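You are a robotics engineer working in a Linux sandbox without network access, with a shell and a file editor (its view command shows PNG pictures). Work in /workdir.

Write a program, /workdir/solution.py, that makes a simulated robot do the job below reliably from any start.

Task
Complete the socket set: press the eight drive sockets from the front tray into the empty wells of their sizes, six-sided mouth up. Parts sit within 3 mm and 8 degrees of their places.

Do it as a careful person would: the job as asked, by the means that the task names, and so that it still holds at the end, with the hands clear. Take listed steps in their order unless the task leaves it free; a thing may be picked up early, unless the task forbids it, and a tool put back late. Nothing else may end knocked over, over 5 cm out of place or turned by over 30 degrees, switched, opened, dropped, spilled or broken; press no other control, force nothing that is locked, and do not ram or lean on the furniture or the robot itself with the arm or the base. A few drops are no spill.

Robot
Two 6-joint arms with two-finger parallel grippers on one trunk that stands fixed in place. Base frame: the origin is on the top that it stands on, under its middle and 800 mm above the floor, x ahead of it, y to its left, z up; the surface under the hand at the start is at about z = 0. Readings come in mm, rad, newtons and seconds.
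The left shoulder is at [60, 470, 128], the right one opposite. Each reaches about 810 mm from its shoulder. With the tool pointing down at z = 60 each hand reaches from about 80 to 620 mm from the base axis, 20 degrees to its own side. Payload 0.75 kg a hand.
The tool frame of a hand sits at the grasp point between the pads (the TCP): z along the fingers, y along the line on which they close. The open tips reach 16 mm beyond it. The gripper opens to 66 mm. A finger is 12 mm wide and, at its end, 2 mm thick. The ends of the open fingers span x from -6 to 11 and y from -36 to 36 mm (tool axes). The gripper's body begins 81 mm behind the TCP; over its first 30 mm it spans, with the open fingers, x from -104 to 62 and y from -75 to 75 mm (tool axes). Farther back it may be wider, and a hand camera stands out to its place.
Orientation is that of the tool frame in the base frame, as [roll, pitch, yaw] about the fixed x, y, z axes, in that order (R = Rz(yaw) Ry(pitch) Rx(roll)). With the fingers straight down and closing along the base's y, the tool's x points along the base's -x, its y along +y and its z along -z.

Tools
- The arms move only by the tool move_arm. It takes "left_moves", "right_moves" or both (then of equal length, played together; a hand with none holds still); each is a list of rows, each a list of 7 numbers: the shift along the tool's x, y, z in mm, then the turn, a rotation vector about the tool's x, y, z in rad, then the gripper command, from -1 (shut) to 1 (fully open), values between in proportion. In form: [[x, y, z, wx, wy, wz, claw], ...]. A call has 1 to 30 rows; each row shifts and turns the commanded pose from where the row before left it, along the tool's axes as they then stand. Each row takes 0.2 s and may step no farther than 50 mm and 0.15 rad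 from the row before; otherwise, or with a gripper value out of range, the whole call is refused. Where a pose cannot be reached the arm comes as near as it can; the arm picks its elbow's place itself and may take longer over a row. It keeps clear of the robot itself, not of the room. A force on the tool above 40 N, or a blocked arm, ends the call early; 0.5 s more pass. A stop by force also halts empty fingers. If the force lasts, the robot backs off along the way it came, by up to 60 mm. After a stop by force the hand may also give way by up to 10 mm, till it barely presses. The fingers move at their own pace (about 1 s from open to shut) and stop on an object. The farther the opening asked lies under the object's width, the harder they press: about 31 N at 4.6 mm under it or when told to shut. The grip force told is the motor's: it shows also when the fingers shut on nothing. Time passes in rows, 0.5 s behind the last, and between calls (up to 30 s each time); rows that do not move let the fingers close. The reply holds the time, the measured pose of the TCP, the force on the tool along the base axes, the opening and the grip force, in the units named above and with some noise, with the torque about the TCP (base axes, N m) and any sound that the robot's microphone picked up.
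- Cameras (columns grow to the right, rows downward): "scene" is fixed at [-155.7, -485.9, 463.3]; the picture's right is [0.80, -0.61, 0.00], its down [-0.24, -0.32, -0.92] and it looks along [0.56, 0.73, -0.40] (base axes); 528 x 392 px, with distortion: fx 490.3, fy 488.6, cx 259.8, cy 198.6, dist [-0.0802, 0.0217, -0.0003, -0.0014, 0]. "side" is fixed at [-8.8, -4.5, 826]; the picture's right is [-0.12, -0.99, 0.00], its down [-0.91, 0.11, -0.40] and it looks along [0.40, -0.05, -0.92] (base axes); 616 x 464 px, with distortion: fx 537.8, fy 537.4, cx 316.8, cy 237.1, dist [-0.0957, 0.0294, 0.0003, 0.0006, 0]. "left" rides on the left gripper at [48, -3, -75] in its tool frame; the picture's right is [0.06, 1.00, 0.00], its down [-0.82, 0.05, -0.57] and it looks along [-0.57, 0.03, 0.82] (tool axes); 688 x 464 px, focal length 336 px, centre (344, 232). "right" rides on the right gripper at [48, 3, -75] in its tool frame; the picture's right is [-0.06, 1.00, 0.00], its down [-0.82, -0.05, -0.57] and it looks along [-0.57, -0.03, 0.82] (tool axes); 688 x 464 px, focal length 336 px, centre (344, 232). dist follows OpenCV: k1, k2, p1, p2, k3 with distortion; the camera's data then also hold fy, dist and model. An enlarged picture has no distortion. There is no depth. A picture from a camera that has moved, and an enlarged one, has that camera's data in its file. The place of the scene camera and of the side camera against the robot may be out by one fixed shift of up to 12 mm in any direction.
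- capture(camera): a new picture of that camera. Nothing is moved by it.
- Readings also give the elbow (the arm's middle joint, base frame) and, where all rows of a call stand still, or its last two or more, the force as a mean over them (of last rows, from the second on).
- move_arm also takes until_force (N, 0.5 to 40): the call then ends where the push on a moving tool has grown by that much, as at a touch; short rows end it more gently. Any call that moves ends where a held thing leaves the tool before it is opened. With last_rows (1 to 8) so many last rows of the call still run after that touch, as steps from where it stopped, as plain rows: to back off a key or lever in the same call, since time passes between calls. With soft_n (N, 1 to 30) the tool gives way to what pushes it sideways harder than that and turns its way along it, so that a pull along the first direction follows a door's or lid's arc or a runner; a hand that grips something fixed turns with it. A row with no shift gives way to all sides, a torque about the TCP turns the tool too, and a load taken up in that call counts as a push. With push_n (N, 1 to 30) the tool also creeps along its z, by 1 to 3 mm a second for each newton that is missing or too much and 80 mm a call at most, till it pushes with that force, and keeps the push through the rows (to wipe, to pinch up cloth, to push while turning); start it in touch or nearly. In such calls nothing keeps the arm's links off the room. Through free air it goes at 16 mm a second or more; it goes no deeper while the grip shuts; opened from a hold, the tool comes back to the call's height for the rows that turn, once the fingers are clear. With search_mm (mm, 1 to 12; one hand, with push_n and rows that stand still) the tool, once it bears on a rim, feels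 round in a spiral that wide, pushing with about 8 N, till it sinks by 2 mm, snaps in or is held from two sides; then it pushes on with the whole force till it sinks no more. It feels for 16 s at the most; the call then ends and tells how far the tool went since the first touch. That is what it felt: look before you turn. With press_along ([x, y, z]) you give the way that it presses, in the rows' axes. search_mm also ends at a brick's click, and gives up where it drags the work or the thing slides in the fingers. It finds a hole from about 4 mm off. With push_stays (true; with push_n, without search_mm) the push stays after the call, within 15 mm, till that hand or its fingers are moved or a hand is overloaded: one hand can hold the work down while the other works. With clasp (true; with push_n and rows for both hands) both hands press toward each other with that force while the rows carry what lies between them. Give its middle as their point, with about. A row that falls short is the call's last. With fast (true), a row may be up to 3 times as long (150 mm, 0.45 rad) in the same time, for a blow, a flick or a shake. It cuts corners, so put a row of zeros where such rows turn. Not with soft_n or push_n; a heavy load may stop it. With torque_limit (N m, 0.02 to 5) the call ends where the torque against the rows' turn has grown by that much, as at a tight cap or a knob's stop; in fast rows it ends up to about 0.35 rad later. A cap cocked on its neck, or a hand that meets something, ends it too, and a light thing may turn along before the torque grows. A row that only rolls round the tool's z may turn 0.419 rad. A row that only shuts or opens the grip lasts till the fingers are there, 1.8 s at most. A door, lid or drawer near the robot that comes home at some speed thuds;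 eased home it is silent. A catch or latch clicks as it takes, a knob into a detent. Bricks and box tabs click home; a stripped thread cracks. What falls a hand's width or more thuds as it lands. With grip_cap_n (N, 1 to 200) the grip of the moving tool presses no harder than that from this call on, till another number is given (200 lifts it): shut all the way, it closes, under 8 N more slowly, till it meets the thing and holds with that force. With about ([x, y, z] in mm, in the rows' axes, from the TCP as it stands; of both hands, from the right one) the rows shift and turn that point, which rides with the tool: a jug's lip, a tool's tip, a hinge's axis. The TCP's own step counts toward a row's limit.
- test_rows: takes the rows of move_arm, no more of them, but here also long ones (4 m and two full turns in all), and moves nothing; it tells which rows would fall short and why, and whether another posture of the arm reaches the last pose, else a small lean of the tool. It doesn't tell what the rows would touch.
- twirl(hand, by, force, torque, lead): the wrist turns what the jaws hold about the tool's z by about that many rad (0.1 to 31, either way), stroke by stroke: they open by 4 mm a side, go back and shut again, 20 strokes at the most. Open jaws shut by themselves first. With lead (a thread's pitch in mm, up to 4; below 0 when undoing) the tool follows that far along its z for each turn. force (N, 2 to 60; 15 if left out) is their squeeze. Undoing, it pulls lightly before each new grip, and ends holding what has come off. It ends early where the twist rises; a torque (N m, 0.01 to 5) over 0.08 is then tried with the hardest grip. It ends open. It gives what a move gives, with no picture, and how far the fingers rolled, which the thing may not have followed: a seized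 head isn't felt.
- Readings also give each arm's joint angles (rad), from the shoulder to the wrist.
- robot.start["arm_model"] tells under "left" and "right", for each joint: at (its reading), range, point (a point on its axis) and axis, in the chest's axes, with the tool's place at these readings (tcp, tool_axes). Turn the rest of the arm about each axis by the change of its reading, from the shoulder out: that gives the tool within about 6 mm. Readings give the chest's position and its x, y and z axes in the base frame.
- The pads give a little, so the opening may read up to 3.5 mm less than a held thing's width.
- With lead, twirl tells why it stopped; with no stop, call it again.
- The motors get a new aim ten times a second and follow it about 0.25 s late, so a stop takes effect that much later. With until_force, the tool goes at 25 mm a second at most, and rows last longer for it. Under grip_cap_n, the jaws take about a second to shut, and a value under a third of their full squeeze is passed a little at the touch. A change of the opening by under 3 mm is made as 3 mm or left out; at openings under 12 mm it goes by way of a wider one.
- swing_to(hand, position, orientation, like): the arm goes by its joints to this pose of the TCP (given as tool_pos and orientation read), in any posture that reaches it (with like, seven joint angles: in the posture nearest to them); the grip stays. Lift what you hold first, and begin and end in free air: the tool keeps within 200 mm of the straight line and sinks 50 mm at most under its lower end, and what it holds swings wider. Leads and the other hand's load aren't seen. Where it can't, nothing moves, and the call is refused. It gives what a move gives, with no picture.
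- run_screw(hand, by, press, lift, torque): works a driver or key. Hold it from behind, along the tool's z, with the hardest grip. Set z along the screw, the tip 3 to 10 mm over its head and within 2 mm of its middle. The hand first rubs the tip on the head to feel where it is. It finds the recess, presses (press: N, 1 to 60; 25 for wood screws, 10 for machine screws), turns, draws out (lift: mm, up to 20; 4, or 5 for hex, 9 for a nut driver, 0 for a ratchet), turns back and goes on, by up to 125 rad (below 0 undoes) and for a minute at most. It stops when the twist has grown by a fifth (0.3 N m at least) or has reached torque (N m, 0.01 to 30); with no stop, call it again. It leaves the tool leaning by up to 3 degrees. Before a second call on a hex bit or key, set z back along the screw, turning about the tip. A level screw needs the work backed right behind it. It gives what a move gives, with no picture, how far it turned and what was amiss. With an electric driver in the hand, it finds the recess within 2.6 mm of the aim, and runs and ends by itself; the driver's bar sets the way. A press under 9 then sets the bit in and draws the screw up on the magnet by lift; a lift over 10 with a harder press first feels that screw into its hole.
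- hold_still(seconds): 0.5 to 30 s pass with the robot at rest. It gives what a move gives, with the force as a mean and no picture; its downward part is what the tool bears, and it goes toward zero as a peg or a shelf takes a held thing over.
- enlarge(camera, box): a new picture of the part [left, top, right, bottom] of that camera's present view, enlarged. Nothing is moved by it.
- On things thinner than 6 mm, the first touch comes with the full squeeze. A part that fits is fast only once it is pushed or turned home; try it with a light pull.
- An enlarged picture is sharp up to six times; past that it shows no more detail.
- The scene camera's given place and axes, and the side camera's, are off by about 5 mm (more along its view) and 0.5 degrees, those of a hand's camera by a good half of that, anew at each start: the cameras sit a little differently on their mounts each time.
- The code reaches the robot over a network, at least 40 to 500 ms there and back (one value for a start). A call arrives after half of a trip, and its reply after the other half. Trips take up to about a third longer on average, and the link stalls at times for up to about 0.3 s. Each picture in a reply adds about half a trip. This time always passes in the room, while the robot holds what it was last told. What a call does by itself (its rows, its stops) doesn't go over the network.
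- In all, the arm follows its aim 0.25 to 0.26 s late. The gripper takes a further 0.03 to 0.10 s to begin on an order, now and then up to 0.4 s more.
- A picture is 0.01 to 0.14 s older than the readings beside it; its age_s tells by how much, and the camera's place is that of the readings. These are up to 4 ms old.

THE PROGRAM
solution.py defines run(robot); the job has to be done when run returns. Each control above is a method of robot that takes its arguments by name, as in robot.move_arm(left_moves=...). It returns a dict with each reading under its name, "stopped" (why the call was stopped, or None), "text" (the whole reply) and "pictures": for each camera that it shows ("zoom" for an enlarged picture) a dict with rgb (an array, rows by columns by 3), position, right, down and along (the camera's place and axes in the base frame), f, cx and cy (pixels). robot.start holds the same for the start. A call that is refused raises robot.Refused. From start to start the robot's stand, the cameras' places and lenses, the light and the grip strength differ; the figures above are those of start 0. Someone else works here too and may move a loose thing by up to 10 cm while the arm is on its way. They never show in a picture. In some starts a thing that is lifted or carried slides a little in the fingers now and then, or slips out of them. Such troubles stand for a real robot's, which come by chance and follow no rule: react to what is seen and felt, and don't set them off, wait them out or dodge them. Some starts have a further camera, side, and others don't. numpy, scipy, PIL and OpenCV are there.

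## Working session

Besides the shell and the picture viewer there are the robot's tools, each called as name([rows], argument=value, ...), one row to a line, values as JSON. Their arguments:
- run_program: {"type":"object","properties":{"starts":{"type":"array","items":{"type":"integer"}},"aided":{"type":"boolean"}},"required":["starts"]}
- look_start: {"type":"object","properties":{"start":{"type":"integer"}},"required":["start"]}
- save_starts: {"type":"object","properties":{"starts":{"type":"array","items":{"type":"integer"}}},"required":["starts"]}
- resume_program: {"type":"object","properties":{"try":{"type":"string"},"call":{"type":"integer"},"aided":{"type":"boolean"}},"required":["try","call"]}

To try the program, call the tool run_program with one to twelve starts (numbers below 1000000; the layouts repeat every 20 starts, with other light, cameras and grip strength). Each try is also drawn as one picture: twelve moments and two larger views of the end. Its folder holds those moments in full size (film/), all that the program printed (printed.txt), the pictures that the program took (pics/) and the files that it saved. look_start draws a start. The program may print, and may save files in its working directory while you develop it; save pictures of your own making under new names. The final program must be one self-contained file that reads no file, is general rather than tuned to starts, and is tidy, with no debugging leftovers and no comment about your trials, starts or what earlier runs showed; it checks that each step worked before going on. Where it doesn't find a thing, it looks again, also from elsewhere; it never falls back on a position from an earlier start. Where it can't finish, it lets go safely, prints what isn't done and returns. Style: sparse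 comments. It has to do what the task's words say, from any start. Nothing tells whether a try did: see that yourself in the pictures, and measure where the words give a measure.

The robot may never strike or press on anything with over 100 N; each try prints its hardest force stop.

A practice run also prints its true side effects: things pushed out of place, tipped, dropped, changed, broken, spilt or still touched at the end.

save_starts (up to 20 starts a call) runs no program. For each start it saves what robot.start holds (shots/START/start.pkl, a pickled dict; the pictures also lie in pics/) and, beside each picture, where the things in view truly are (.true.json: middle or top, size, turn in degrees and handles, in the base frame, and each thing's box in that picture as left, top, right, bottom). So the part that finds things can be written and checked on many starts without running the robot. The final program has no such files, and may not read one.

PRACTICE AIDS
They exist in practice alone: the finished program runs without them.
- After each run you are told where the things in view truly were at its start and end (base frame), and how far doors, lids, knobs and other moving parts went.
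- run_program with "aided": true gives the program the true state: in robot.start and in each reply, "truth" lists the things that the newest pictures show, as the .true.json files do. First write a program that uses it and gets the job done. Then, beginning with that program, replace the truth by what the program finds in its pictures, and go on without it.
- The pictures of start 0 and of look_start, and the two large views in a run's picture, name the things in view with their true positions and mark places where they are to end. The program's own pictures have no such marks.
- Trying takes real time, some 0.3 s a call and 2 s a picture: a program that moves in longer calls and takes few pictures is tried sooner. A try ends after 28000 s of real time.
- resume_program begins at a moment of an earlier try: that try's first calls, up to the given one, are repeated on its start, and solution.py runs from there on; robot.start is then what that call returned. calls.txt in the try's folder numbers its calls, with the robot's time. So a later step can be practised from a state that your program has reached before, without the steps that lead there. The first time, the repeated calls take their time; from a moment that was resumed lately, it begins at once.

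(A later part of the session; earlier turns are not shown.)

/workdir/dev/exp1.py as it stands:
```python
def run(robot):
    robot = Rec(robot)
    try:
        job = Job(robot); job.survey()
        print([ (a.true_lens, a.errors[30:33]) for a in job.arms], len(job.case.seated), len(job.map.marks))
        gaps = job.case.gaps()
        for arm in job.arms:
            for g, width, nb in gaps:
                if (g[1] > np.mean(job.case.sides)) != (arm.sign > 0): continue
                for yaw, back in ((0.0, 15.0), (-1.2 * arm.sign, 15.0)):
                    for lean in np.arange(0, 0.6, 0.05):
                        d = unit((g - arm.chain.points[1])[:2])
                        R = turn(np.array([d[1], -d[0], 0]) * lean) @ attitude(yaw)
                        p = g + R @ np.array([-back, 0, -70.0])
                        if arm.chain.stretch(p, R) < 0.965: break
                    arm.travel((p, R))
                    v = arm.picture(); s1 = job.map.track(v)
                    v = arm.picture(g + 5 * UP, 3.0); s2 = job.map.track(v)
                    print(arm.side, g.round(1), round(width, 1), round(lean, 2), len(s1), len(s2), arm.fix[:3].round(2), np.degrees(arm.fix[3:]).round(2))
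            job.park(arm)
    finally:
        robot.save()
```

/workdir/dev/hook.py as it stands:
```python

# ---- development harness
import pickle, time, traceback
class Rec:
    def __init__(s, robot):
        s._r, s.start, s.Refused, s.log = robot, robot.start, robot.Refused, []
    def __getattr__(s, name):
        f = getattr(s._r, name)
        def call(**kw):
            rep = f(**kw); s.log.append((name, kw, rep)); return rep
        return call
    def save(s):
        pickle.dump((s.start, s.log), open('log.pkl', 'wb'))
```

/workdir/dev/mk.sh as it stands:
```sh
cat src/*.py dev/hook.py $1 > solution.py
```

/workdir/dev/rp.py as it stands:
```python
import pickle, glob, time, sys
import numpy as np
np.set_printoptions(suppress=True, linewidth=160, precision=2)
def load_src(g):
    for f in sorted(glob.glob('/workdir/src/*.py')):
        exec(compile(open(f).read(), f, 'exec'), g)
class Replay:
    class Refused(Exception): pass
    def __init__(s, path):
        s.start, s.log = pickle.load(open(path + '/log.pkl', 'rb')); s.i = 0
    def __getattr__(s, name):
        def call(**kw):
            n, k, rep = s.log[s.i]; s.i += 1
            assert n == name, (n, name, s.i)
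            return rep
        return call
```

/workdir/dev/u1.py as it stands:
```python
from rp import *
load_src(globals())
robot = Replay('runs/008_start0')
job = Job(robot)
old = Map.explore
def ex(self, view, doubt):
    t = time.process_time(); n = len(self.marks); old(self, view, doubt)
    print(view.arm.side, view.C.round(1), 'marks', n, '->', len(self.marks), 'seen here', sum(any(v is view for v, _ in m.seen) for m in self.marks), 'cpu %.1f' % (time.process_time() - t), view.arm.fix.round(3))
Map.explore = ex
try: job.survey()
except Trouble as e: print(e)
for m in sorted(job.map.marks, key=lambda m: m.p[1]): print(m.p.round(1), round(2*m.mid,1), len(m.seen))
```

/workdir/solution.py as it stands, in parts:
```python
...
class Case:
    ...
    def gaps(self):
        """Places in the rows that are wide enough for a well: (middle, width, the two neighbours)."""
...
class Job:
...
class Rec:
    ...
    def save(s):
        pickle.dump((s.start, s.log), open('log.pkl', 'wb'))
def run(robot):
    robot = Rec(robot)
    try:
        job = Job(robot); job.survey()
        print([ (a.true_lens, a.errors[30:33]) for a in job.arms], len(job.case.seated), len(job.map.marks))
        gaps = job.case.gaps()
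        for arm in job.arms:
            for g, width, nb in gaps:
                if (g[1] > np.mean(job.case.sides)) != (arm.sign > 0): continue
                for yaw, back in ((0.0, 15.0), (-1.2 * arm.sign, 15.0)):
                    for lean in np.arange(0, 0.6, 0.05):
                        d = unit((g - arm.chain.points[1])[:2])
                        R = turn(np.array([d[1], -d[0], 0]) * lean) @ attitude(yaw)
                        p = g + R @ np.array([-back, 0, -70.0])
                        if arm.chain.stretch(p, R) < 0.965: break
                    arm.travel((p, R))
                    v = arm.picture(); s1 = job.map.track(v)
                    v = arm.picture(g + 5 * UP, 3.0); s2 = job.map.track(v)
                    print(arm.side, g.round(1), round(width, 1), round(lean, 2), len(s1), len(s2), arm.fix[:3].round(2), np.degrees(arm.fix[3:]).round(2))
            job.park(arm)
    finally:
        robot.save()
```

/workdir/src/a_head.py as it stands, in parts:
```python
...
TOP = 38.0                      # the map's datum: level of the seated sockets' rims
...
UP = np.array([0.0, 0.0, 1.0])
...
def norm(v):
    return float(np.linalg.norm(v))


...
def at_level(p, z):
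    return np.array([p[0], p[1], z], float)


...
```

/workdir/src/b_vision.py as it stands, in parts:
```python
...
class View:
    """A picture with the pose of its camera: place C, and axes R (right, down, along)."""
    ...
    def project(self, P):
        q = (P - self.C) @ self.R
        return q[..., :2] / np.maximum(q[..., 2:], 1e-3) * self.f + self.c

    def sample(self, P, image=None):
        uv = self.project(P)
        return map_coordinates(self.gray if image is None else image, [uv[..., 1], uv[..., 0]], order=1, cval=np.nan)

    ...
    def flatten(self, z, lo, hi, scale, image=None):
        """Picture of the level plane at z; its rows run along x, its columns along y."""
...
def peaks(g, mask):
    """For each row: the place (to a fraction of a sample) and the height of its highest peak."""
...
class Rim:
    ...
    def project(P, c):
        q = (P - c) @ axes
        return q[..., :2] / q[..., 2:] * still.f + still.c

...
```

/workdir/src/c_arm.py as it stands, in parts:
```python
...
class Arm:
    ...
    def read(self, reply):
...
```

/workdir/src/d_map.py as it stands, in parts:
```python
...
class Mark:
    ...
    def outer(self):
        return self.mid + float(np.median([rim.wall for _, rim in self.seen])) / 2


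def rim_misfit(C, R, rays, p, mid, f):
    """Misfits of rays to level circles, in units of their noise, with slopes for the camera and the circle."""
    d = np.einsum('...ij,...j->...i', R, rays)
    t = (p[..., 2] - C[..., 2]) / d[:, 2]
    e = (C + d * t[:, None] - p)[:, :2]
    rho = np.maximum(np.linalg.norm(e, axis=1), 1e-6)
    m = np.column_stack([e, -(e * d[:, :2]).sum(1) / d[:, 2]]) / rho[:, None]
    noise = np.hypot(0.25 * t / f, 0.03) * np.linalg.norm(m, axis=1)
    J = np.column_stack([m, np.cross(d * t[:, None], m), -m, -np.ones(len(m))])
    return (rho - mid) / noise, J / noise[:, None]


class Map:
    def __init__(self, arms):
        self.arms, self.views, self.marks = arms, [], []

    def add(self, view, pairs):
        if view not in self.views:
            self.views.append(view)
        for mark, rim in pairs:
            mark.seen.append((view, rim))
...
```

```bash
cd /workdir && python dev/u1.py
```

```text
left [220.   31.9 205.8] marks 0 -> 8 seen here 8 cpu 1.5 [ 0.   -0.   -0.01 -0.   -0.    0.  ]
left [208.1  72.8  83.9] marks 8 -> 13 seen here 8 cpu 1.7 [ 0.   -0.01 -0.04 -0.   -0.   -0.  ]
left [175.5 214.8 187.5] marks 13 -> 18 seen here 5 cpu 2.2 [-0.    0.   -0.01  0.    0.    0.  ]
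left [262.3 215.3 194.8] marks 18 -> 27 seen here 11 cpu 2.0 [-0.    0.   -0.02 -0.   -0.    0.  ]
left [357.2 211.  199.3] marks 27 -> 33 seen here 6 cpu 4.2 [ 0.   -0.   -0.01  0.   -0.   -0.  ]
left [431.2 170.2 192.4] marks 33 -> 39 seen here 6 cpu 4.3 [-0.   -0.   -0.01  0.   -0.   -0.  ]
left [311.5 132.5 391.8] marks 39 -> 0 seen here 0 cpu 3.9 [ 0.03 -0.1   0.05 -0.   -0.    0.  ]
left [284.3  38.8  60.7] marks 0 -> 10 seen here 10 cpu 3.5 [ 0.04 -0.06 -0.02 -0.   -0.    0.  ]
right [224.1 -34.7 191.1] marks 10 -> 20 seen here 10 cpu 2.2 [ 0.    0.   -0.01  0.   -0.   -0.  ]
right [209.9 -75.3 116.4] marks 20 -> 27 seen here 7 cpu 1.7 [0.03 0.07 0.02 0.   0.   0.  ]
right [ 175.1 -206.6  190.3] marks 27 -> 32 seen here 5 cpu 1.9 [-0.   -0.   -0.01 -0.    0.    0.  ]
right [ 266.  -213.5  201.2] marks 32 -> 42 seen here 10 cpu 1.8 [-0.   -0.   -0.01 -0.    0.   -0.  ]
right [ 360.  -209.8  209.8] marks 42 -> 37 seen here 4 cpu 2.3 [-0. -0. -0. -0.  0. -0.]
right [ 448.2 -158.3  143.6] marks 37 -> 44 seen here 7 cpu 2.8 [ 0.    0.   -0.02  0.   -0.    0.  ]
right [369.9 -66.5 189.3] marks 44 -> 48 seen here 4 cpu 4.5 [ 0.    0.   -0.01  0.    0.    0.  ]
right [279.7 -46.1 198.8] marks 48 -> 54 seen here 6 cpu 4.3 [-0.   -0.   -0.01  0.   -0.    0.  ]
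the side rows of the case were not found
[ 566.3 -224.    37.4] 6.8 1
[ 414.2 -183.5   37.1] 6.4 1
[ 406.5 -183.4   37.1] 5.9 1
[ 352.6 -182.1   37.2] 7.0 1
[ 344.2 -182.    37.1] 6.4 1
[ 336.6 -181.9   37.1] 6.0 1
[ 282.9 -180.2   37.1] 6.8 1
[ 274.5 -180.1   37.3] 6.2 1
[ 267.2 -180.    37.1] 5.8 1
[ 260.1 -179.9   37.2] 5.3 1
[ 247.2 -179.6   37.1] 4.4 1
[ 555.  -175.6   37.1] 9.1 1
[ 581.5 -175.1   37.2] 9.1 1
[ 396.7 -172.3   37.1] 5.5 1
[ 454.9 -167.1   37.1] 5.5 1
[ 396.7 -164.3   37.2] 5.9 1
[ 316.4 -154.5   37.1] 6.4 1
[ 455.2 -151.1   37.1] 6.3 1
[ 397.2 -146.9   37.2] 6.8 1
[ 397.  -138.2   37.2] 7.3 1
[ 490.3 -126.1   37.2] 5.4 1
[ 317.1 -119.3   37.2] 9.3 1
[ 490.4 -119.3   37.2] 5.7 1
[ 489.7 -103.5   37.3] 6.4 1
[489.7 -95.7  37.5] 6.6 1
[317.6 -84.6  37.1] 8.4 1
[204.2 -78.   37. ] 0.3 1
[204.2 -77.9  37. ] 0.1 1
[204.2 -77.9  37. ] 0.1 1
[204.2 -77.9  37. ] 0.1 1
[204.2 -77.9  37. ] 0.1 1
[204.2 -77.9  37. ] 0.1 1
[204.2 -77.8  37. ] 0.0 1
[489.6 -76.1  37.5] 7.7 1
[490.1 -58.8  37.4] 6.2 1
[377.2 -31.4  37. ] 8.8 1
[399.7 -20.2  37.1] 8.0 1
[452.2 -18.7  37.1] 8.2 1
[317.6 -12.   37.2] 9.5 1
[208.1  -8.6  36.5] 6.4 1
[398.6   2.   37.1] 8.9 1
[398.5  13.1  37.1] 9.3 1
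[317.5  23.4  37.1] 8.4 1
[317.8  58.3  37.2] 10.7 1
[252.   89.8  37.2] 0.0 1
[252.1  89.8  37.2] 0.1 1
[252.   89.8  37.2] 0.0 1
[252.   89.8  37.2] -0.0 1
[252.   89.8  37.2] 0.0 1
[251.9  89.8  37.2] 0.1 1
[252.   89.8  37.2] 0.0 1
[252.   89.8  37.2] 0.0 1
[252.   89.9  37.1] 0.0 1
[252.   89.9  37.2] 0.0 1
```

```bash
cd /workdir && python - <<'EOF'
import re
s = open('src/d_map.py').read()
old = s[s.index('    noise = np.hypot(0.25 * t / f'):s.index('class Map:')]
new = '''    noise = t * np.hypot(0.25 / f, 0.0003) * np.linalg.norm(m, axis=1)
    r = (rho - mid) / noise
    m = m / noise[:, None] + np.outer(r / (t * d[:, 2]), UP)
    return r, np.column_stack([m, np.cross(d * t[:, None], m), -m, -1 / noise])


'''
s = s.replace(old, new)
open('src/d_map.py','w').write(s)
EOF
python dev/u1.py
```

```text
left [213.2  47.2 249.3] marks 0 -> 8 seen here 8 cpu 1.8 [-0. -0. -0. -0. -0. -0.]
left [184.1 117.4 251.2] marks 8 -> 10 seen here 5 cpu 1.9 [ 0.01  0.    0.01  0.    0.   -0.  ]
left [138.2 272.6 324.7] marks 10 -> 10 seen here 0 cpu 1.6 [ 0. -0.  0. -0.  0.  0.]
left [212.1 266.7 361.4] marks 10 -> 10 seen here 0 cpu 1.7 [ 0. -0.  0. -0.  0.  0.]
left [295.6 257.7 389.1] marks 10 -> 10 seen here 0 cpu 1.5 [ 0. -0.  0. -0.  0.  0.]
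left [362.4 218.9 397.7] marks 10 -> 10 seen here 0 cpu 1.5 [ 0. -0.  0. -0.  0.  0.]
left [316.  130.2 391.6] marks 10 -> 10 seen here 0 cpu 2.6 [ 0. -0.  0. -0.  0.  0.]
left [261.8  70.  210.4] marks 10 -> 12 seen here 10 cpu 4.9 [ 0.03 -0.04  0.06 -0.    0.    0.  ]
right [215.9 -48.  238.7] marks 12 -> 15 seen here 7 cpu 1.0 [ 0.  0.  0. -0. -0. -0.]
right [ 181.9 -121.8  258.9] marks 15 -> 16 seen here 4 cpu 1.0 [-0.02 -0.02  0.01 -0.    0.   -0.  ]
right [ 138.1 -265.3  311.8] marks 16 -> 16 seen here 0 cpu 0.9 [-0.  0. -0. -0.  0.  0.]
right [ 211.9 -266.7  348.4] marks 16 -> 16 seen here 0 cpu 1.0 [-0.  0. -0. -0.  0.  0.]
right [ 291.5 -259.3  379.4] marks 16 -> 16 seen here 0 cpu 1.2 [-0.  0. -0. -0.  0.  0.]
right [ 357.3 -220.5  393.9] marks 16 -> 16 seen here 0 cpu 1.4 [ 0. -0. -0. -0.  0.  0.]
right [ 281.6 -163.5  434.5] marks 16 -> 16 seen here 0 cpu 1.6 [-0. -0. -0. -0.  0. -0.]
right [ 210.3 -153.5  428.2] marks 16 -> 16 seen here 0 cpu 2.3 [-0.  0. -0. -0.  0. -0.]
the side rows of the case were not found
[ 311.7 -223.1   37. ] 11.7 1
[ 296.4 -223.1   37. ] 10.6 1
[ 265.9 -222.4   37. ] 8.4 1
[ 311.7 -152.9   35.4] 16.3 2
[ 321.5 -118.2   34.5] 10.1 2
[311.1 -66.4  39.5] 23.1 4
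[329.1 -23.6  36.3] 12.2 3
[311.2  19.3  39.1] 20.7 3
[330.3  62.2  33.9] 12.6 3
[312.5 105.1  38.6] 26.4 4
[330.7 148.   35.1] 17.7 2
[293.8 216.8  38.5] 11.3 2
[325.5 217.1  38.1] 13.8 2
[265.9 217.1  38.3] 8.7 2
[343.4 217.9  37. ] 15.0 1
[309.2 218.   37. ] 12.3 1
```

```bash
cd /workdir && sh dev/mk.sh dev/exp1.py
```

```text
(no output)
```

run_program(starts=[0], aided=true)

```text
start 0: the program ran to its end; ended at 198 s after 91 calls; force stops 0; side effects: none; picture: runs/009_start0/film.png
truly, at the start (base frame, mm): three-eighths drive socket middle [311.0, 108.0, 23.0], turned -90.0 degrees; three-eighths drive socket middle [310.0, -64.0, 23.0], turned -90.0 degrees; three-eighths drive socket middle [310.0, 22.0, 23.0], turned 83.0 degrees; three-eighths drive socket middle [329.0, 151.0, 21.0], turned 83.0 degrees; three-eighths drive socket middle [310.0, -150.0, 21.0], turned 78.0 degrees; three-eighths drive socket middle [328.0, -21.0, 21.0], turned 87.0 degrees; quarter drive socket middle [329.0, 65.0, 20.0], turned 80.0 degrees; quarter drive socket middle [320.0, -116.0, 20.0], turned -9.0 degrees; small ratchet reversing lever middle [401.0, 144.0, 36.0], turned to -24.0 degrees (shut -24.0, open 24.0); small ratchet release button middle [402.0, 163.0, 36.0], slid to -0.0 (shut 0.0, open 2.0); small ratchet middle [402.0, 102.0, 30.0], turned -90.0 degrees; quarter drive socket middle [342.0, -218.0, 26.0], turned 153.0 degrees; quarter drive socket middle [309.0, -218.0, 26.0], turned -12.0 degrees; quarter drive socket middle [294.0, -218.0, 26.0], turned 159.0 degrees; quarter drive socket middle [360.0, -218.0, 26.0], turned 87.0 degrees; quarter drive socket middle [324.0, 220.0, 26.0], turned 90.0 degrees
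truly, at the end (base frame, mm): three-eighths drive socket middle [311.0, 108.0, 23.0], turned -90.0 degrees; three-eighths drive socket middle [310.0, -64.0, 23.0], turned -90.0 degrees; three-eighths drive socket middle [310.0, 22.0, 23.0], turned 83.0 degrees; three-eighths drive socket middle [329.0, 151.0, 21.0], turned 83.0 degrees; three-eighths drive socket middle [310.0, -150.0, 21.0], turned 78.0 degrees; three-eighths drive socket middle [328.0, -21.0, 21.0], turned 87.0 degrees; quarter drive socket middle [329.0, 65.0, 20.0], turned 80.0 degrees; quarter drive socket middle [320.0, -116.0, 20.0], turned -9.0 degrees; flange nut middle [310.0, 282.0, 23.0], turned -90.0 degrees; wide stud washer middle [310.0, 282.0, 19.0], turned -90.0 degrees; quarter drive socket middle [294.0, -218.0, 26.0], turned 159.0 degrees; quarter drive socket middle [279.0, -218.0, 26.0], turned -173.0 degrees; quarter drive socket middle [309.0, -218.0, 26.0], turned -12.0 degrees; steel parts dish middle [320.0, -430.0, 21.0], turned -90.0 degrees; quarter drive socket middle [264.0, -218.0, 26.0], turned -21.0 degrees; quarter drive socket middle [292.0, 220.0, 26.0], turned 36.0 degrees
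truly, parts that move: small ratchet reversing lever turns from -24 (shut) to 24 (open) degrees: -24 at the start, -24 to -24 on the way, -24 at the end; small ratchet release button slides from 0 (shut) to 2 (open) mm: -0 at the start, -0 to -0 on the way, -0 at the end; large ratchet release button slides from 0 (shut) to 2 (open) mm: -0 at the start, -0 to -0 on the way, -0 at the end; large ratchet reversing lever turns from -24 (shut) to 24 (open) degrees: -24 at the start, -24 to -24 on the way, -24 at the end
[(array([ 47.12399233,  -3.028434  , -75.52341784]), array([-1.31750296, -0.73445958, -0.9840421 ])), (array([ 44.86552048,   3.4555941 , -70.70851814]), array([-3.36569661,  1.70136285,  4.37114717]))] 35 49
left [508.6  28.3  25. ] 39.8 0.3 7 2 [-0.06  0.06  0.13] [-0.04 -0.    0.03]
left [508.6  28.3  25. ] 39.8 0.35 7 0 [ 0.05 -0.   -0.04] [-0.01 -0.03  0.01]
left [509.2  93.9  25. ] 33.0 0.15 7 2 [-0.2   0.11  0.11] [-0.03 -0.04 -0.01]
left [509.2  93.9  25. ] 33.0 0.15 7 1 [-0.08 -0.01  0.14] [ 0.   -0.   -0.01]
left [511.9 172.2  25. ] 27.7 0.0 5 2 [-0.07 -0.07  0.14] [-0.04 -0.03 -0.03]
left [511.9 172.2  25. ] 27.7 0.0 6 2 [-0.06 -0.1  -0.04] [0.04 0.   0.03]
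left [488.1 213.8  25. ] 25.4 0.0 4 2 [-0.1   0.05  0.03] [-0.01  0.05  0.02]
left [488.1 213.8  25. ] 25.4 0.0 9 2 [-0.04  0.06 -0.02] [ 0.02 -0.02  0.04]
left [278.6 218.   25. ] 16.2 0.0 14 2 [-0.01 -0.04 -0.08] [-0.    0.02  0.02]
left [278.6 218.   25. ] 16.2 0.0 10 4 [-0.02  0.02 -0.03] [-0.03  0.05 -0.05]
right [ 324.4 -220.    25. ] 18.4 0.0 12 2 [ 0.01 -0.02 -0.15] [-0.01  0.01 -0.02]
right [ 324.4 -220.    25. ] 18.4 0.0 14 4 [-0.05 -0.06 -0.21] [ 0.02  0.   -0.02]
right [ 421.3 -220.2   25. ] 24.4 0.0 7 2 [-0.03 -0.07  0.07] [-0.04  0.01  0.02]
right [ 421.3 -220.2   25. ] 24.4 0.0 13 3 [-0.13 -0.06 -0.09] [-0.01  0.02  0.03]
right [ 510.9 -153.3   25. ] 24.8 0.05 8 2 [-0.04  0.   -0.1 ] [ 0.02  0.01 -0.02]
right [ 510.9 -153.3   25. ] 24.8 0.05 7 2 [-0.14  0.04  0.06] [-0.02  0.   -0.05]
right [509.6 -59.2  25. ] 31.0 0.25 6 2 [-0.06  0.03  0.01] [-0.08 -0.08 -0.05]
right [509.6 -59.2  25. ] 31.0 0.25 5 2 [ 0.02  0.05 -0.14] [-0.04 -0.01  0.02]
```

```bash
cd /workdir && cat > dev/u2.py <<'EOF'
from rp import *
load_src(globals())
src = open('runs/009_start0/solution.py').read()
exec(src[src.index('def run(robot)'):].replace('robot = Rec(robot)', '').replace('job = Job(robot)', 'global job; job = Job(robot)').replace('robot.save()', 'pass'))
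robot = Replay('runs/009_start0')
t = time.time(); run(robot); print(time.time() - t)
for m in sorted(job.map.marks, key=lambda m: m.p[1]):
    if m not in job.case.seated: print(m.p.round(1), round(2*m.mid,1), round(2*m.outer,1), len(m.seen))
vs = job.map.views[16:]
print(len(vs))
pickle.dump(dict(views=[(v.rgb, v.f, v.c, v.C, v.R) for v in job.map.views], marks=[(m.p, m.mid, m.outer) for m in job.case.seated], gaps=[(g, w) for g, w, _ in job.case.gaps()]), open('dev/d9.pkl', 'wb'))
z = [v for v in vs if v.f > 500]
print([v.rgb.shape for v in z][:2])
for k in range(0, len(z), 6):
    ims = [cv2.resize(v.rgb, (516, 348)) for v in z[k:k+6]]
    while len(ims) < 6: ims.append(ims[0] * 0)
    cv2.imwrite('v/w%d.png' % (k // 6), np.vstack([np.hstack(ims[i:i+2]) for i in (0, 2, 4)])[..., ::-1])
EOF
python dev/u2.py | tail -22
```

```text
right [ 421.3 -220.2   25. ] 24.4 0.0 13 3 [-0.13 -0.06 -0.09] [-0.01  0.02  0.03]
right [ 510.9 -153.3   25. ] 24.8 0.05 8 2 [-0.04  0.   -0.1 ] [ 0.02  0.01 -0.02]
right [ 510.9 -153.3   25. ] 24.8 0.05 7 2 [-0.14  0.04  0.06] [-0.02  0.   -0.05]
right [509.6 -59.2  25. ] 31.0 0.25 6 2 [-0.06  0.03  0.01] [-0.08 -0.08 -0.05]
right [509.6 -59.2  25. ] 31.0 0.25 5 2 [ 0.02  0.05 -0.14] [-0.04 -0.01  0.02]
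65.76788568496704
[ 309.7 -152.9   34.5] 16.2 18.2 8
[ 320.2 -118.5   32.5] 10.2 11.9 6
[310.1 -66.7  37.3] 23.2 25.2 7
[328.2 -23.6  34.5] 12.2 14.2 4
[445.8 -10.3  37. ] 7.7 10.0 1
[310.4  19.6  37.5] 20.8 22.8 6
[329.6  62.6  32.5] 12.7 14.4 6
[311.8 105.7  37.6] 26.5 28.6 7
[330.  148.6  34.6] 17.8 19.7 5
[633.3 261.4  37. ] 8.0 10.2 1
[525.4 270.2  37. ] 8.3 10.6 1
[420.2 271.4  37. ] 8.9 10.6 1
[414.8 271.7  37. ] 8.2 10.3 1
[311.6 280.   26.7] 8.6 10.3 2
35
[(464, 688, 3), (464, 688, 3)]
```

View /workdir/v/w0.png

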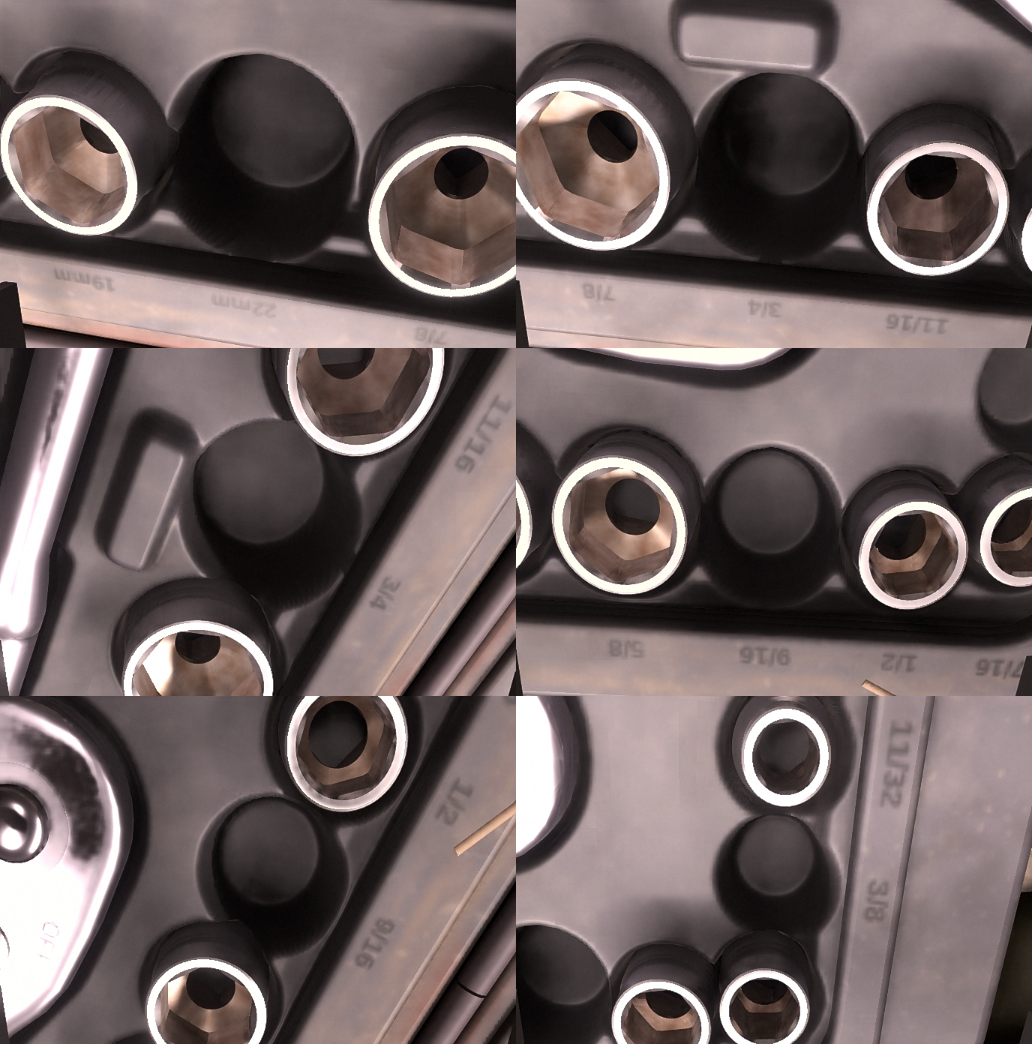

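View /workdir/v/w1.png

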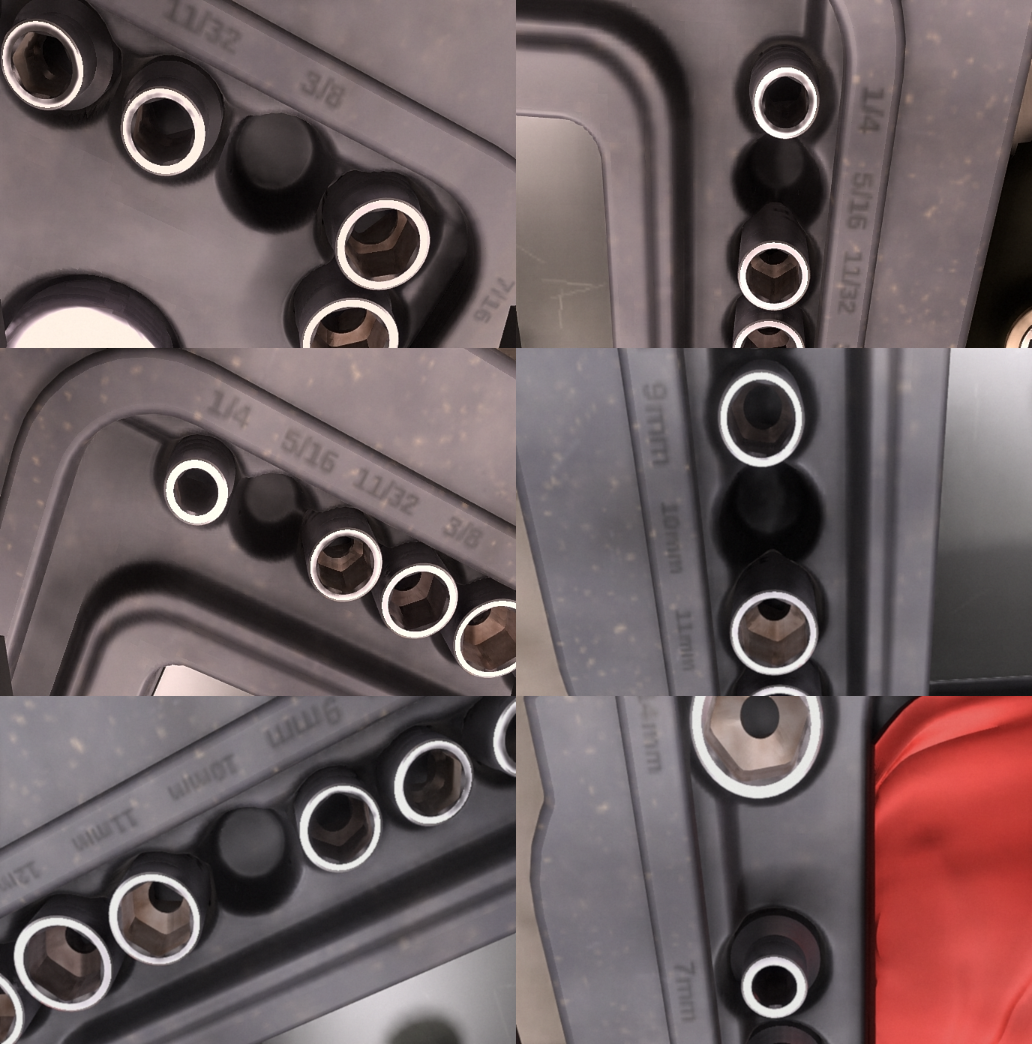

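```bash
cd /workdir && cat > dev/u3.py <<'EOF'
from rp import *
load_src(globals())
D = pickle.load(open('dev/d9.pkl', 'rb'))
def mk(t):
    v = View.__new__(View); v.rgb, v.f, v.c, v.C, v.R = t; v.gray = v.rgb.astype(np.float32).mean(2); return v
views = [mk(t) for t in D['views']]
def sees(v, p):
    uv = v.project(p); return 30 < uv[0] < 658 and 30 < uv[1] < 434 and (p - v.C) @ v.R[:, 2] > 0
if __name__ == '__main__':
    rows = []
    for gi in (0, 3, 5, 8):
        g, w = D['gaps'][gi]
        vs = [v for v in views if v.f > 500 and sees(v, g) and norm(v.C - g) < 200]
        vs = sorted(vs, key=lambda v: norm(v.project(g) - [344, 232]))[:2]
        print(g, [(v.C - g).round() for v in vs])
        row = []
        for z in (10, 14, 18, 22, 26, 30, 34):
            f = [v.flatten(z, g[:2] - 24, g[:2] + 24, 3.0) for v in vs]
            f = [np.clip(np.sqrt(a / 160), 0, 1) * 255 for a in f]
            im = np.dstack([f[0], f[1], f[1]]).astype(np.uint8)
            cv2.putText(im, str(z), (2, 12), 0, 0.4, (0, 255, 0), 1)
            row.append(im)
        rows.append(np.hstack(row))
    cv2.imwrite('v/a.png', np.vstack(rows)[..., ::-1])
EOF
python dev/u3.py
```

```text
[ 324.42 -221.18   25.  ] [array([-30.,   3., 141.]), array([-15., -26., 140.])]
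[510.4  -60.17  25.  ] [array([-54., -18., 130.]), array([-39., -49., 130.])]
[509.99  93.5   25.  ] [array([-50.,  11., 139.]), array([-32.,  42., 137.])]
[278.72 217.99  25.  ] [array([-33.,  -4., 145.]), array([-16.,  29., 145.])]
```

View /workdir/v/a.png

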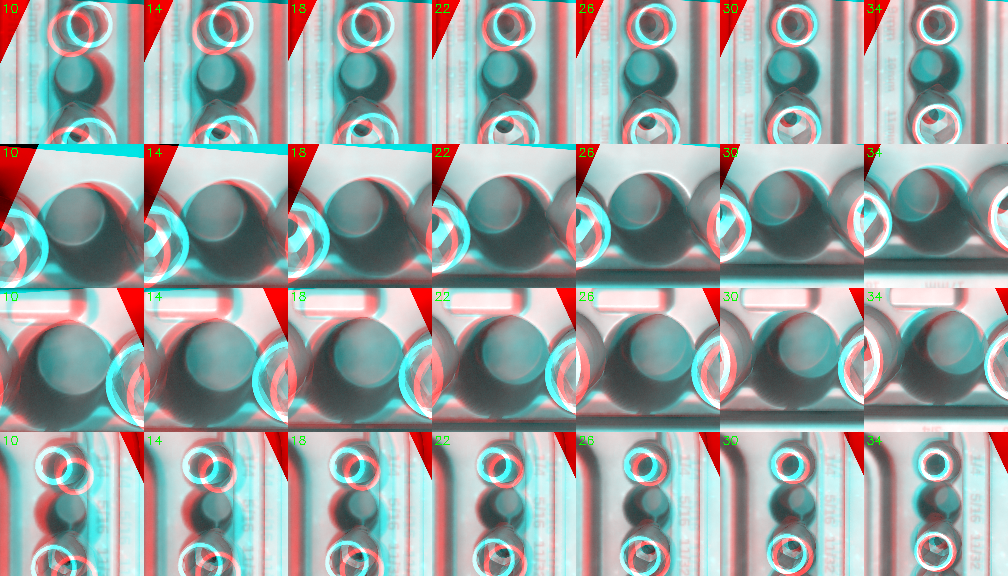

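```bash
cd /workdir && cat > dev/u4.py <<'EOF'
from u3 import *
import matplotlib
EOF
python -c "import matplotlib" 2>&1; cat > dev/u4.py <<'EOF'
from u3 import *
rows = []
for gi in (0, 2, 3, 5, 7, 8):
    g, w = D['gaps'][gi]
    vs = [v for v in views if v.f > 500 and sees(v, g) and norm(v.C - g) < 200]
    vs = sorted(vs, key=lambda v: norm(v.project(g) - [344, 232]))[:2]
    zs = np.arange(4, 46, 0.5); S = []
    for z in zs:
        f = [np.log(v.flatten(z, g[:2] - 28, g[:2] + 28, 6.0) + 8) for v in vs]
        f = [cv2.GaussianBlur(a, (0, 0), 1.2) - cv2.GaussianBlur(a, (0, 0), 4) for a in f]
        B = lambda a: cv2.GaussianBlur(a, (0, 0), 6)
        S.append(B(f[0] * f[1]) / np.sqrt(B(f[0] ** 2) * B(f[1] ** 2) + 1e-9))
    S = np.array(S); H = zs[S.argmax(0)]; c = S.max(0)
    im = cv2.applyColorMap(((H - 4) / 42 * 255).astype(np.uint8), cv2.COLORMAP_JET)[..., ::-1].copy()
    im[c < 0.75] = 0
    for i in range(14, 336, 28):
        for j in range(14, 336, 28):
            if c[i, j] > 0.85: cv2.putText(im, '%d' % round(H[i, j]), (j - 8, i + 4), 0, 0.38, (255, 255, 255) if H[i,j] < 16 or H[i,j] > 38 else (0,0,0), 1)
    rows.append(im)
cv2.imwrite('v/a.png', np.vstack([np.hstack(rows[:3]), np.hstack(rows[3:])])[..., ::-1])
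EOF
python dev/u4.py
```

```text
Traceback (most recent call last):
  File "<string>", line 1, in <module>
    import matplotlib
ModuleNotFoundError: No module named 'matplotlib'Traceback (most recent call last):
  File "/workdir/dev/u4.py", line 20, in <module>
    cv2.imwrite('v/a.png', np.vstack([np.hstack(rows[:3]), np.hstack(rows[3:])])[..., ::-1])
                                                           ~~~~~~~~~^^^^^^^^^^
    return _nx.concatenate(arrs, 1, dtype=dtype, casting=casting)
           ~~~~~~~~~~~~~~~^^^^^^^^^^^^^^^^^^^^^^^^^^^^^^^^^^^^^^^
ValueError: all the input array dimensions except for the concatenation axis must match exactly, but along dimension 0, the array at index 0 has size 336 and the array at index 1 has size 337
```

View /workdir/v/a.png

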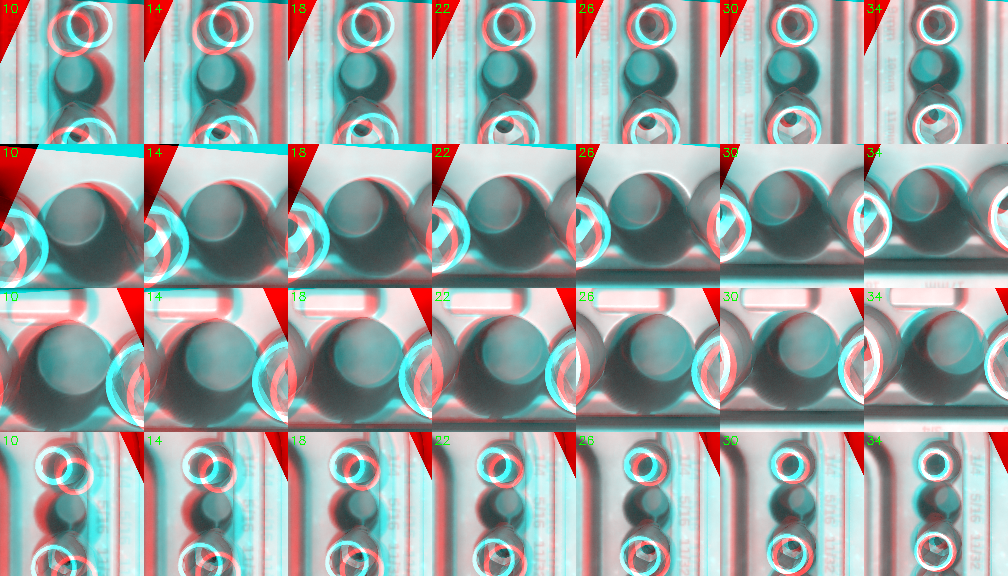

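```bash
cd /workdir && sed -i 's/rows.append(im)/rows.append(im[:336, :336])/' dev/u4.py && python dev/u4.py
```

```text
(no output)
```

View /workdir/v/a.png

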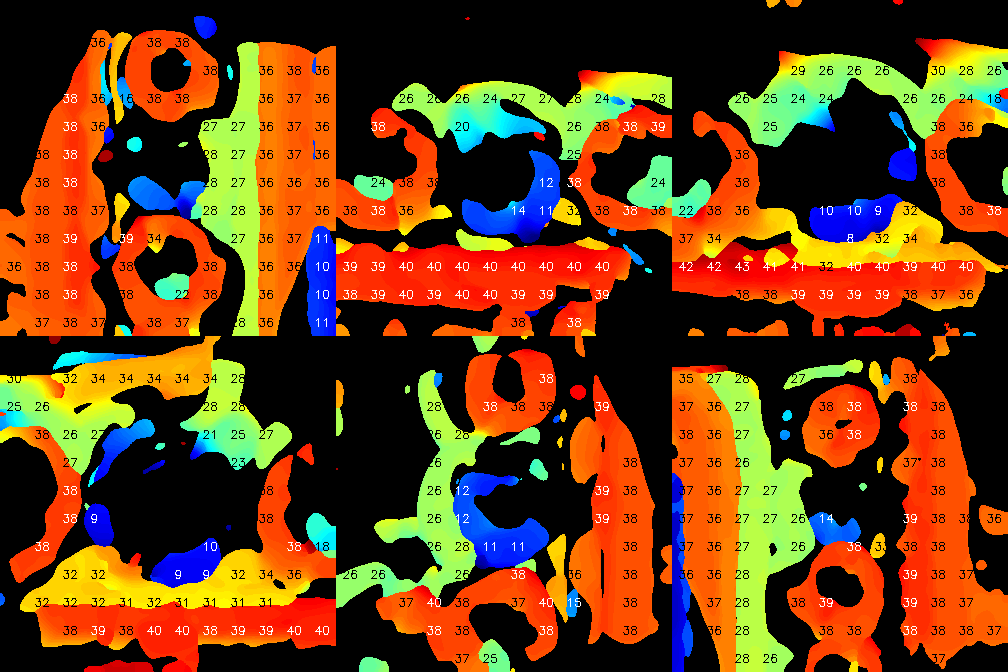

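```bash
cd /workdir && cat > dev/u5.py <<'EOF'
from u3 import *
rows = []
for gi in (0, 2, 3, 4, 5, 6, 7, 8):
    g, w = D['gaps'][gi]
    vs = [v for v in views if v.f > 500 and sees(v, g) and norm(v.C - g) < 200]
    vs = sorted(vs, key=lambda v: norm(v.project(g) - [344, 232]))[:2]
    for v in vs:
        f = np.log(v.flatten(27, g[:2] - 21, g[:2] + 21, 6.0) + 8)[:250, :250]
        rows.append((np.clip((f - np.log(14)) / np.log(140 / 14), 0, 1) * 255).astype(np.uint8))
    rows.append(rows[-1]) if len(vs) == 1 else None
cv2.imwrite('v/a.png', np.vstack([np.hstack(rows[i:i+4]) for i in range(0, 16, 4)]))
EOF
python dev/u5.py
```

```text
(no output)
```

View /workdir/v/a.png

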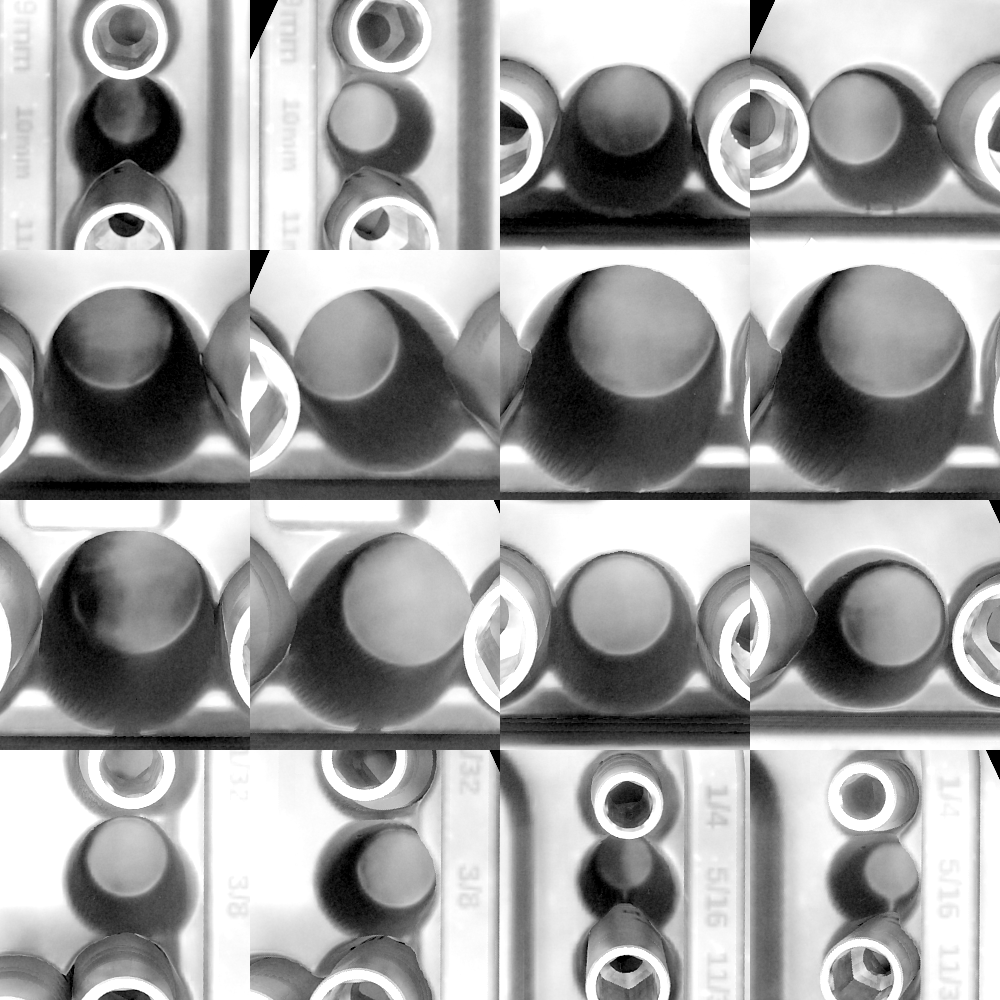

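```bash
cd /workdir && cat > dev/u6.py <<'EOF'
from u3 import *
DECK = 27.0
def hidden(view, P, posts):
    """Whether the sight of each point is cut off by a seated socket."""
    out = np.zeros(P.shape[:-1], bool)
    for c, r in posts:
        for z in (DECK + 1, DECK + 6, TOP):
            Q = P + (view.C - P) * ((z - P[..., 2:]) / (view.C[2] - P[..., 2:]))
            out |= np.linalg.norm(Q[..., :2] - c[:2], axis=-1) < r + 1.3
    return out

ANG = np.arange(72) * 2 * np.pi / 72
DIRS = np.column_stack([np.cos(ANG), np.sin(ANG), 0 * ANG])
def search(views, z, guess, span, radii, sign, visible):
    scale = 4.0
    half = span + radii.max() + 2
    lo = guess[:2] - half
    steps = np.arange(-span, span + .1, 0.5)
    score = 0; count = 0
    grid = np.stack(np.meshgrid(steps, steps, indexing='ij'), -1) + guess[:2]
    for v in views:
        f = cv2.GaussianBlur(np.log(v.flatten(z, lo, lo + 2 * half, scale) + 8), (0, 0), 1.6)
        gx, gy = np.gradient(f, 1 / scale)
        P = np.dstack([*(lo[:, None, None] + np.indices(f.shape) / scale), np.full(f.shape, z)])
        ok = visible(v, P)
        ij = np.rint((grid[:, :, None, None] + radii[:, None, None] * DIRS[:, :2] - lo) * scale).astype(int)
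        i, j = ij[..., 0], ij[..., 1]
        along = sign * (gx[i, j] * DIRS[:, 0] + gy[i, j] * DIRS[:, 1]); across = np.abs(gx[i, j] * DIRS[:, 1] - gy[i, j] * DIRS[:, 0])
        score = score + (ok[i, j] * np.tanh(np.maximum(along - across, 0) / 0.3)).sum(-1); count = count + ok[i, j].sum(-1)
    s = score / (count + 20)
    i, j, k = np.unravel_index(s.argmax(), s.shape)
    return at_level(grid[i, j], z), radii[k], s.max()

def refine(views, c, r, sign, visible, zs):
    off = np.arange(-1.5, 1.5, 0.05); z0 = c[2]
    for window in (1.0, 0.7, 0.5):
        A, b = [], []
        for v in views:
            g = gaussian_filter1d(v.sample(c + DIRS[:, None] * (r + off)[:, None]), 5, axis=1, order=1) / 0.05
            i, h = peaks(sign * g, np.abs(off) < window)
            P = c + r * DIRS
            ok = (h > 2) & visible(v, P)
            d = P - v.C
            A.append(np.column_stack([DIRS[:, :2], -(d * DIRS).sum(1) / d[:, 2], np.ones(72)])[ok]); b.append((off[0] + 0.05 * i)[ok])
        A, b = np.vstack(A), np.concatenate(b); x = np.zeros(4)
        for _ in range(8):
            w = 1 / (1 + ((b - A @ x) / 0.25) ** 2) ** 2
            x = np.linalg.solve(A.T @ (A * w[:, None]) + np.diag([1e-6, 1e-6, (0.3/zs) ** 2, 1e-6]), A.T @ (w * b) + [0, 0, (0.3/zs) ** 2 * (z0 - c[2]), 0])
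        c, r = c + x[:3], r + x[3]
    return c, r, len(b), np.median(np.abs(b - A @ x))

for gi, (g, w) in enumerate(D['gaps']):
    g = at_level(g, DECK)
    vs = [v for v in views if v.f > 500 and sees(v, g) and norm(v.C - g) < 200]
    vs = sorted(vs, key=lambda v: norm(v.project(g) - [344, 232]))[:2]
    posts = [(p, o) for p, m, o in D['marks'] if norm(p - g) < 60]
    vis = lambda v, P: ~hidden(v, P, posts)
    c, r, s = search(vs, DECK, g, 5, np.arange(w / 2 - 4, w / 2 + 2, 0.4), 1, vis)
    c1, r1, n1, e1 = refine(vs, c, r, 1, vis, 0.01)
    def vis2(v, P):
        Q = P + (v.C - P) * ((DECK - P[..., 2:]) / (v.C[2] - P[..., 2:]))
        return vis(v, P) & (np.linalg.norm(Q[..., :2] - c1[:2], axis=-1) < r1 - 1.0)
    best = max((search(vs, z, c1, 1.5, np.arange(0.6 * r1, r1 - 1, 0.3), -1, vis2) for z in (8, 9.5, 11, 12.5, 14)), key=lambda t: t[2])
    c2, r2, n2, e2 = refine(vs, best[0], best[1], -1, vis2, 2.0)
    print(g[:2].round(1), '%.1f score %.2f' % (w, s), 'mouth', c1[:2].round(2), '%.1f n%d e%.2f' % (2 * r1, n1, e1), '| floor %.2f' % best[2], (c2[:2] - c1[:2]).round(2), 'z %.1f d %.1f n%d e%.2f' % (c2[2], 2 * r2, n2, e2))
EOF
time python dev/u6.py
```

```text
[ 324.4 -221.2] 19.0 score 0.68 mouth [ 324.69 -220.58] 18.2 n79 e0.07 | floor 0.67 [-0.49 -0.53] z 13.7 d 12.2 n101 e0.05
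[ 421.7 -221.5] 24.5 score 0.22 mouth [ 417.72 -216.56] 27.4 n39 e0.16 | floor 0.23 [1.68 1.41] z 10.1 d 24.6 n35 e0.12
[ 511.6 -154.4] 25.1 score 0.56 mouth [ 513.32 -154.84] 24.1 n88 e0.12 | floor 0.70 [-0.63  0.07] z 11.8 d 16.6 n100 e0.05
[510.4 -60.2] 31.8 score 0.52 mouth [510.33 -59.86] 29.5 n92 e0.12 | floor 0.69 [-0.83 -0.22] z 9.5 d 21.5 n81 e0.05
[509.4  27.7] 40.3 score 0.48 mouth [508.14  27.09] 34.7 n55 e0.07 | floor 0.61 [-0.02 -0.1 ] z 9.5 d 27.7 n41 e0.04
[510.   93.5] 33.6 score 0.55 mouth [510.14  93.83] 32.7 n73 e0.13 | floor 0.60 [-0.84  0.03] z 8.8 d 24.8 n76 e0.07
[512.8 172.1] 28.1 score 0.60 mouth [513.16 171.63] 26.2 n82 e0.10 | floor 0.82 [-0.58 -0.01] z 11.9 d 18.5 n124 e0.06
[488.9 213.8] 25.9 score 0.59 mouth [489.47 213.5 ] 20.6 n100 e0.11 | floor 0.75 [-0.35  0.81] z 11.8 d 14.6 n91 e0.06
[278.7 218. ] 16.6 score 0.66 mouth [279.57 217.84] 16.5 n70 e0.09 | floor 0.59 [-0.34  0.2 ] z 13.5 d 9.7 n105 e0.07
real	0m11.107s
user	0m9.532s
sys	0m1.134s
```

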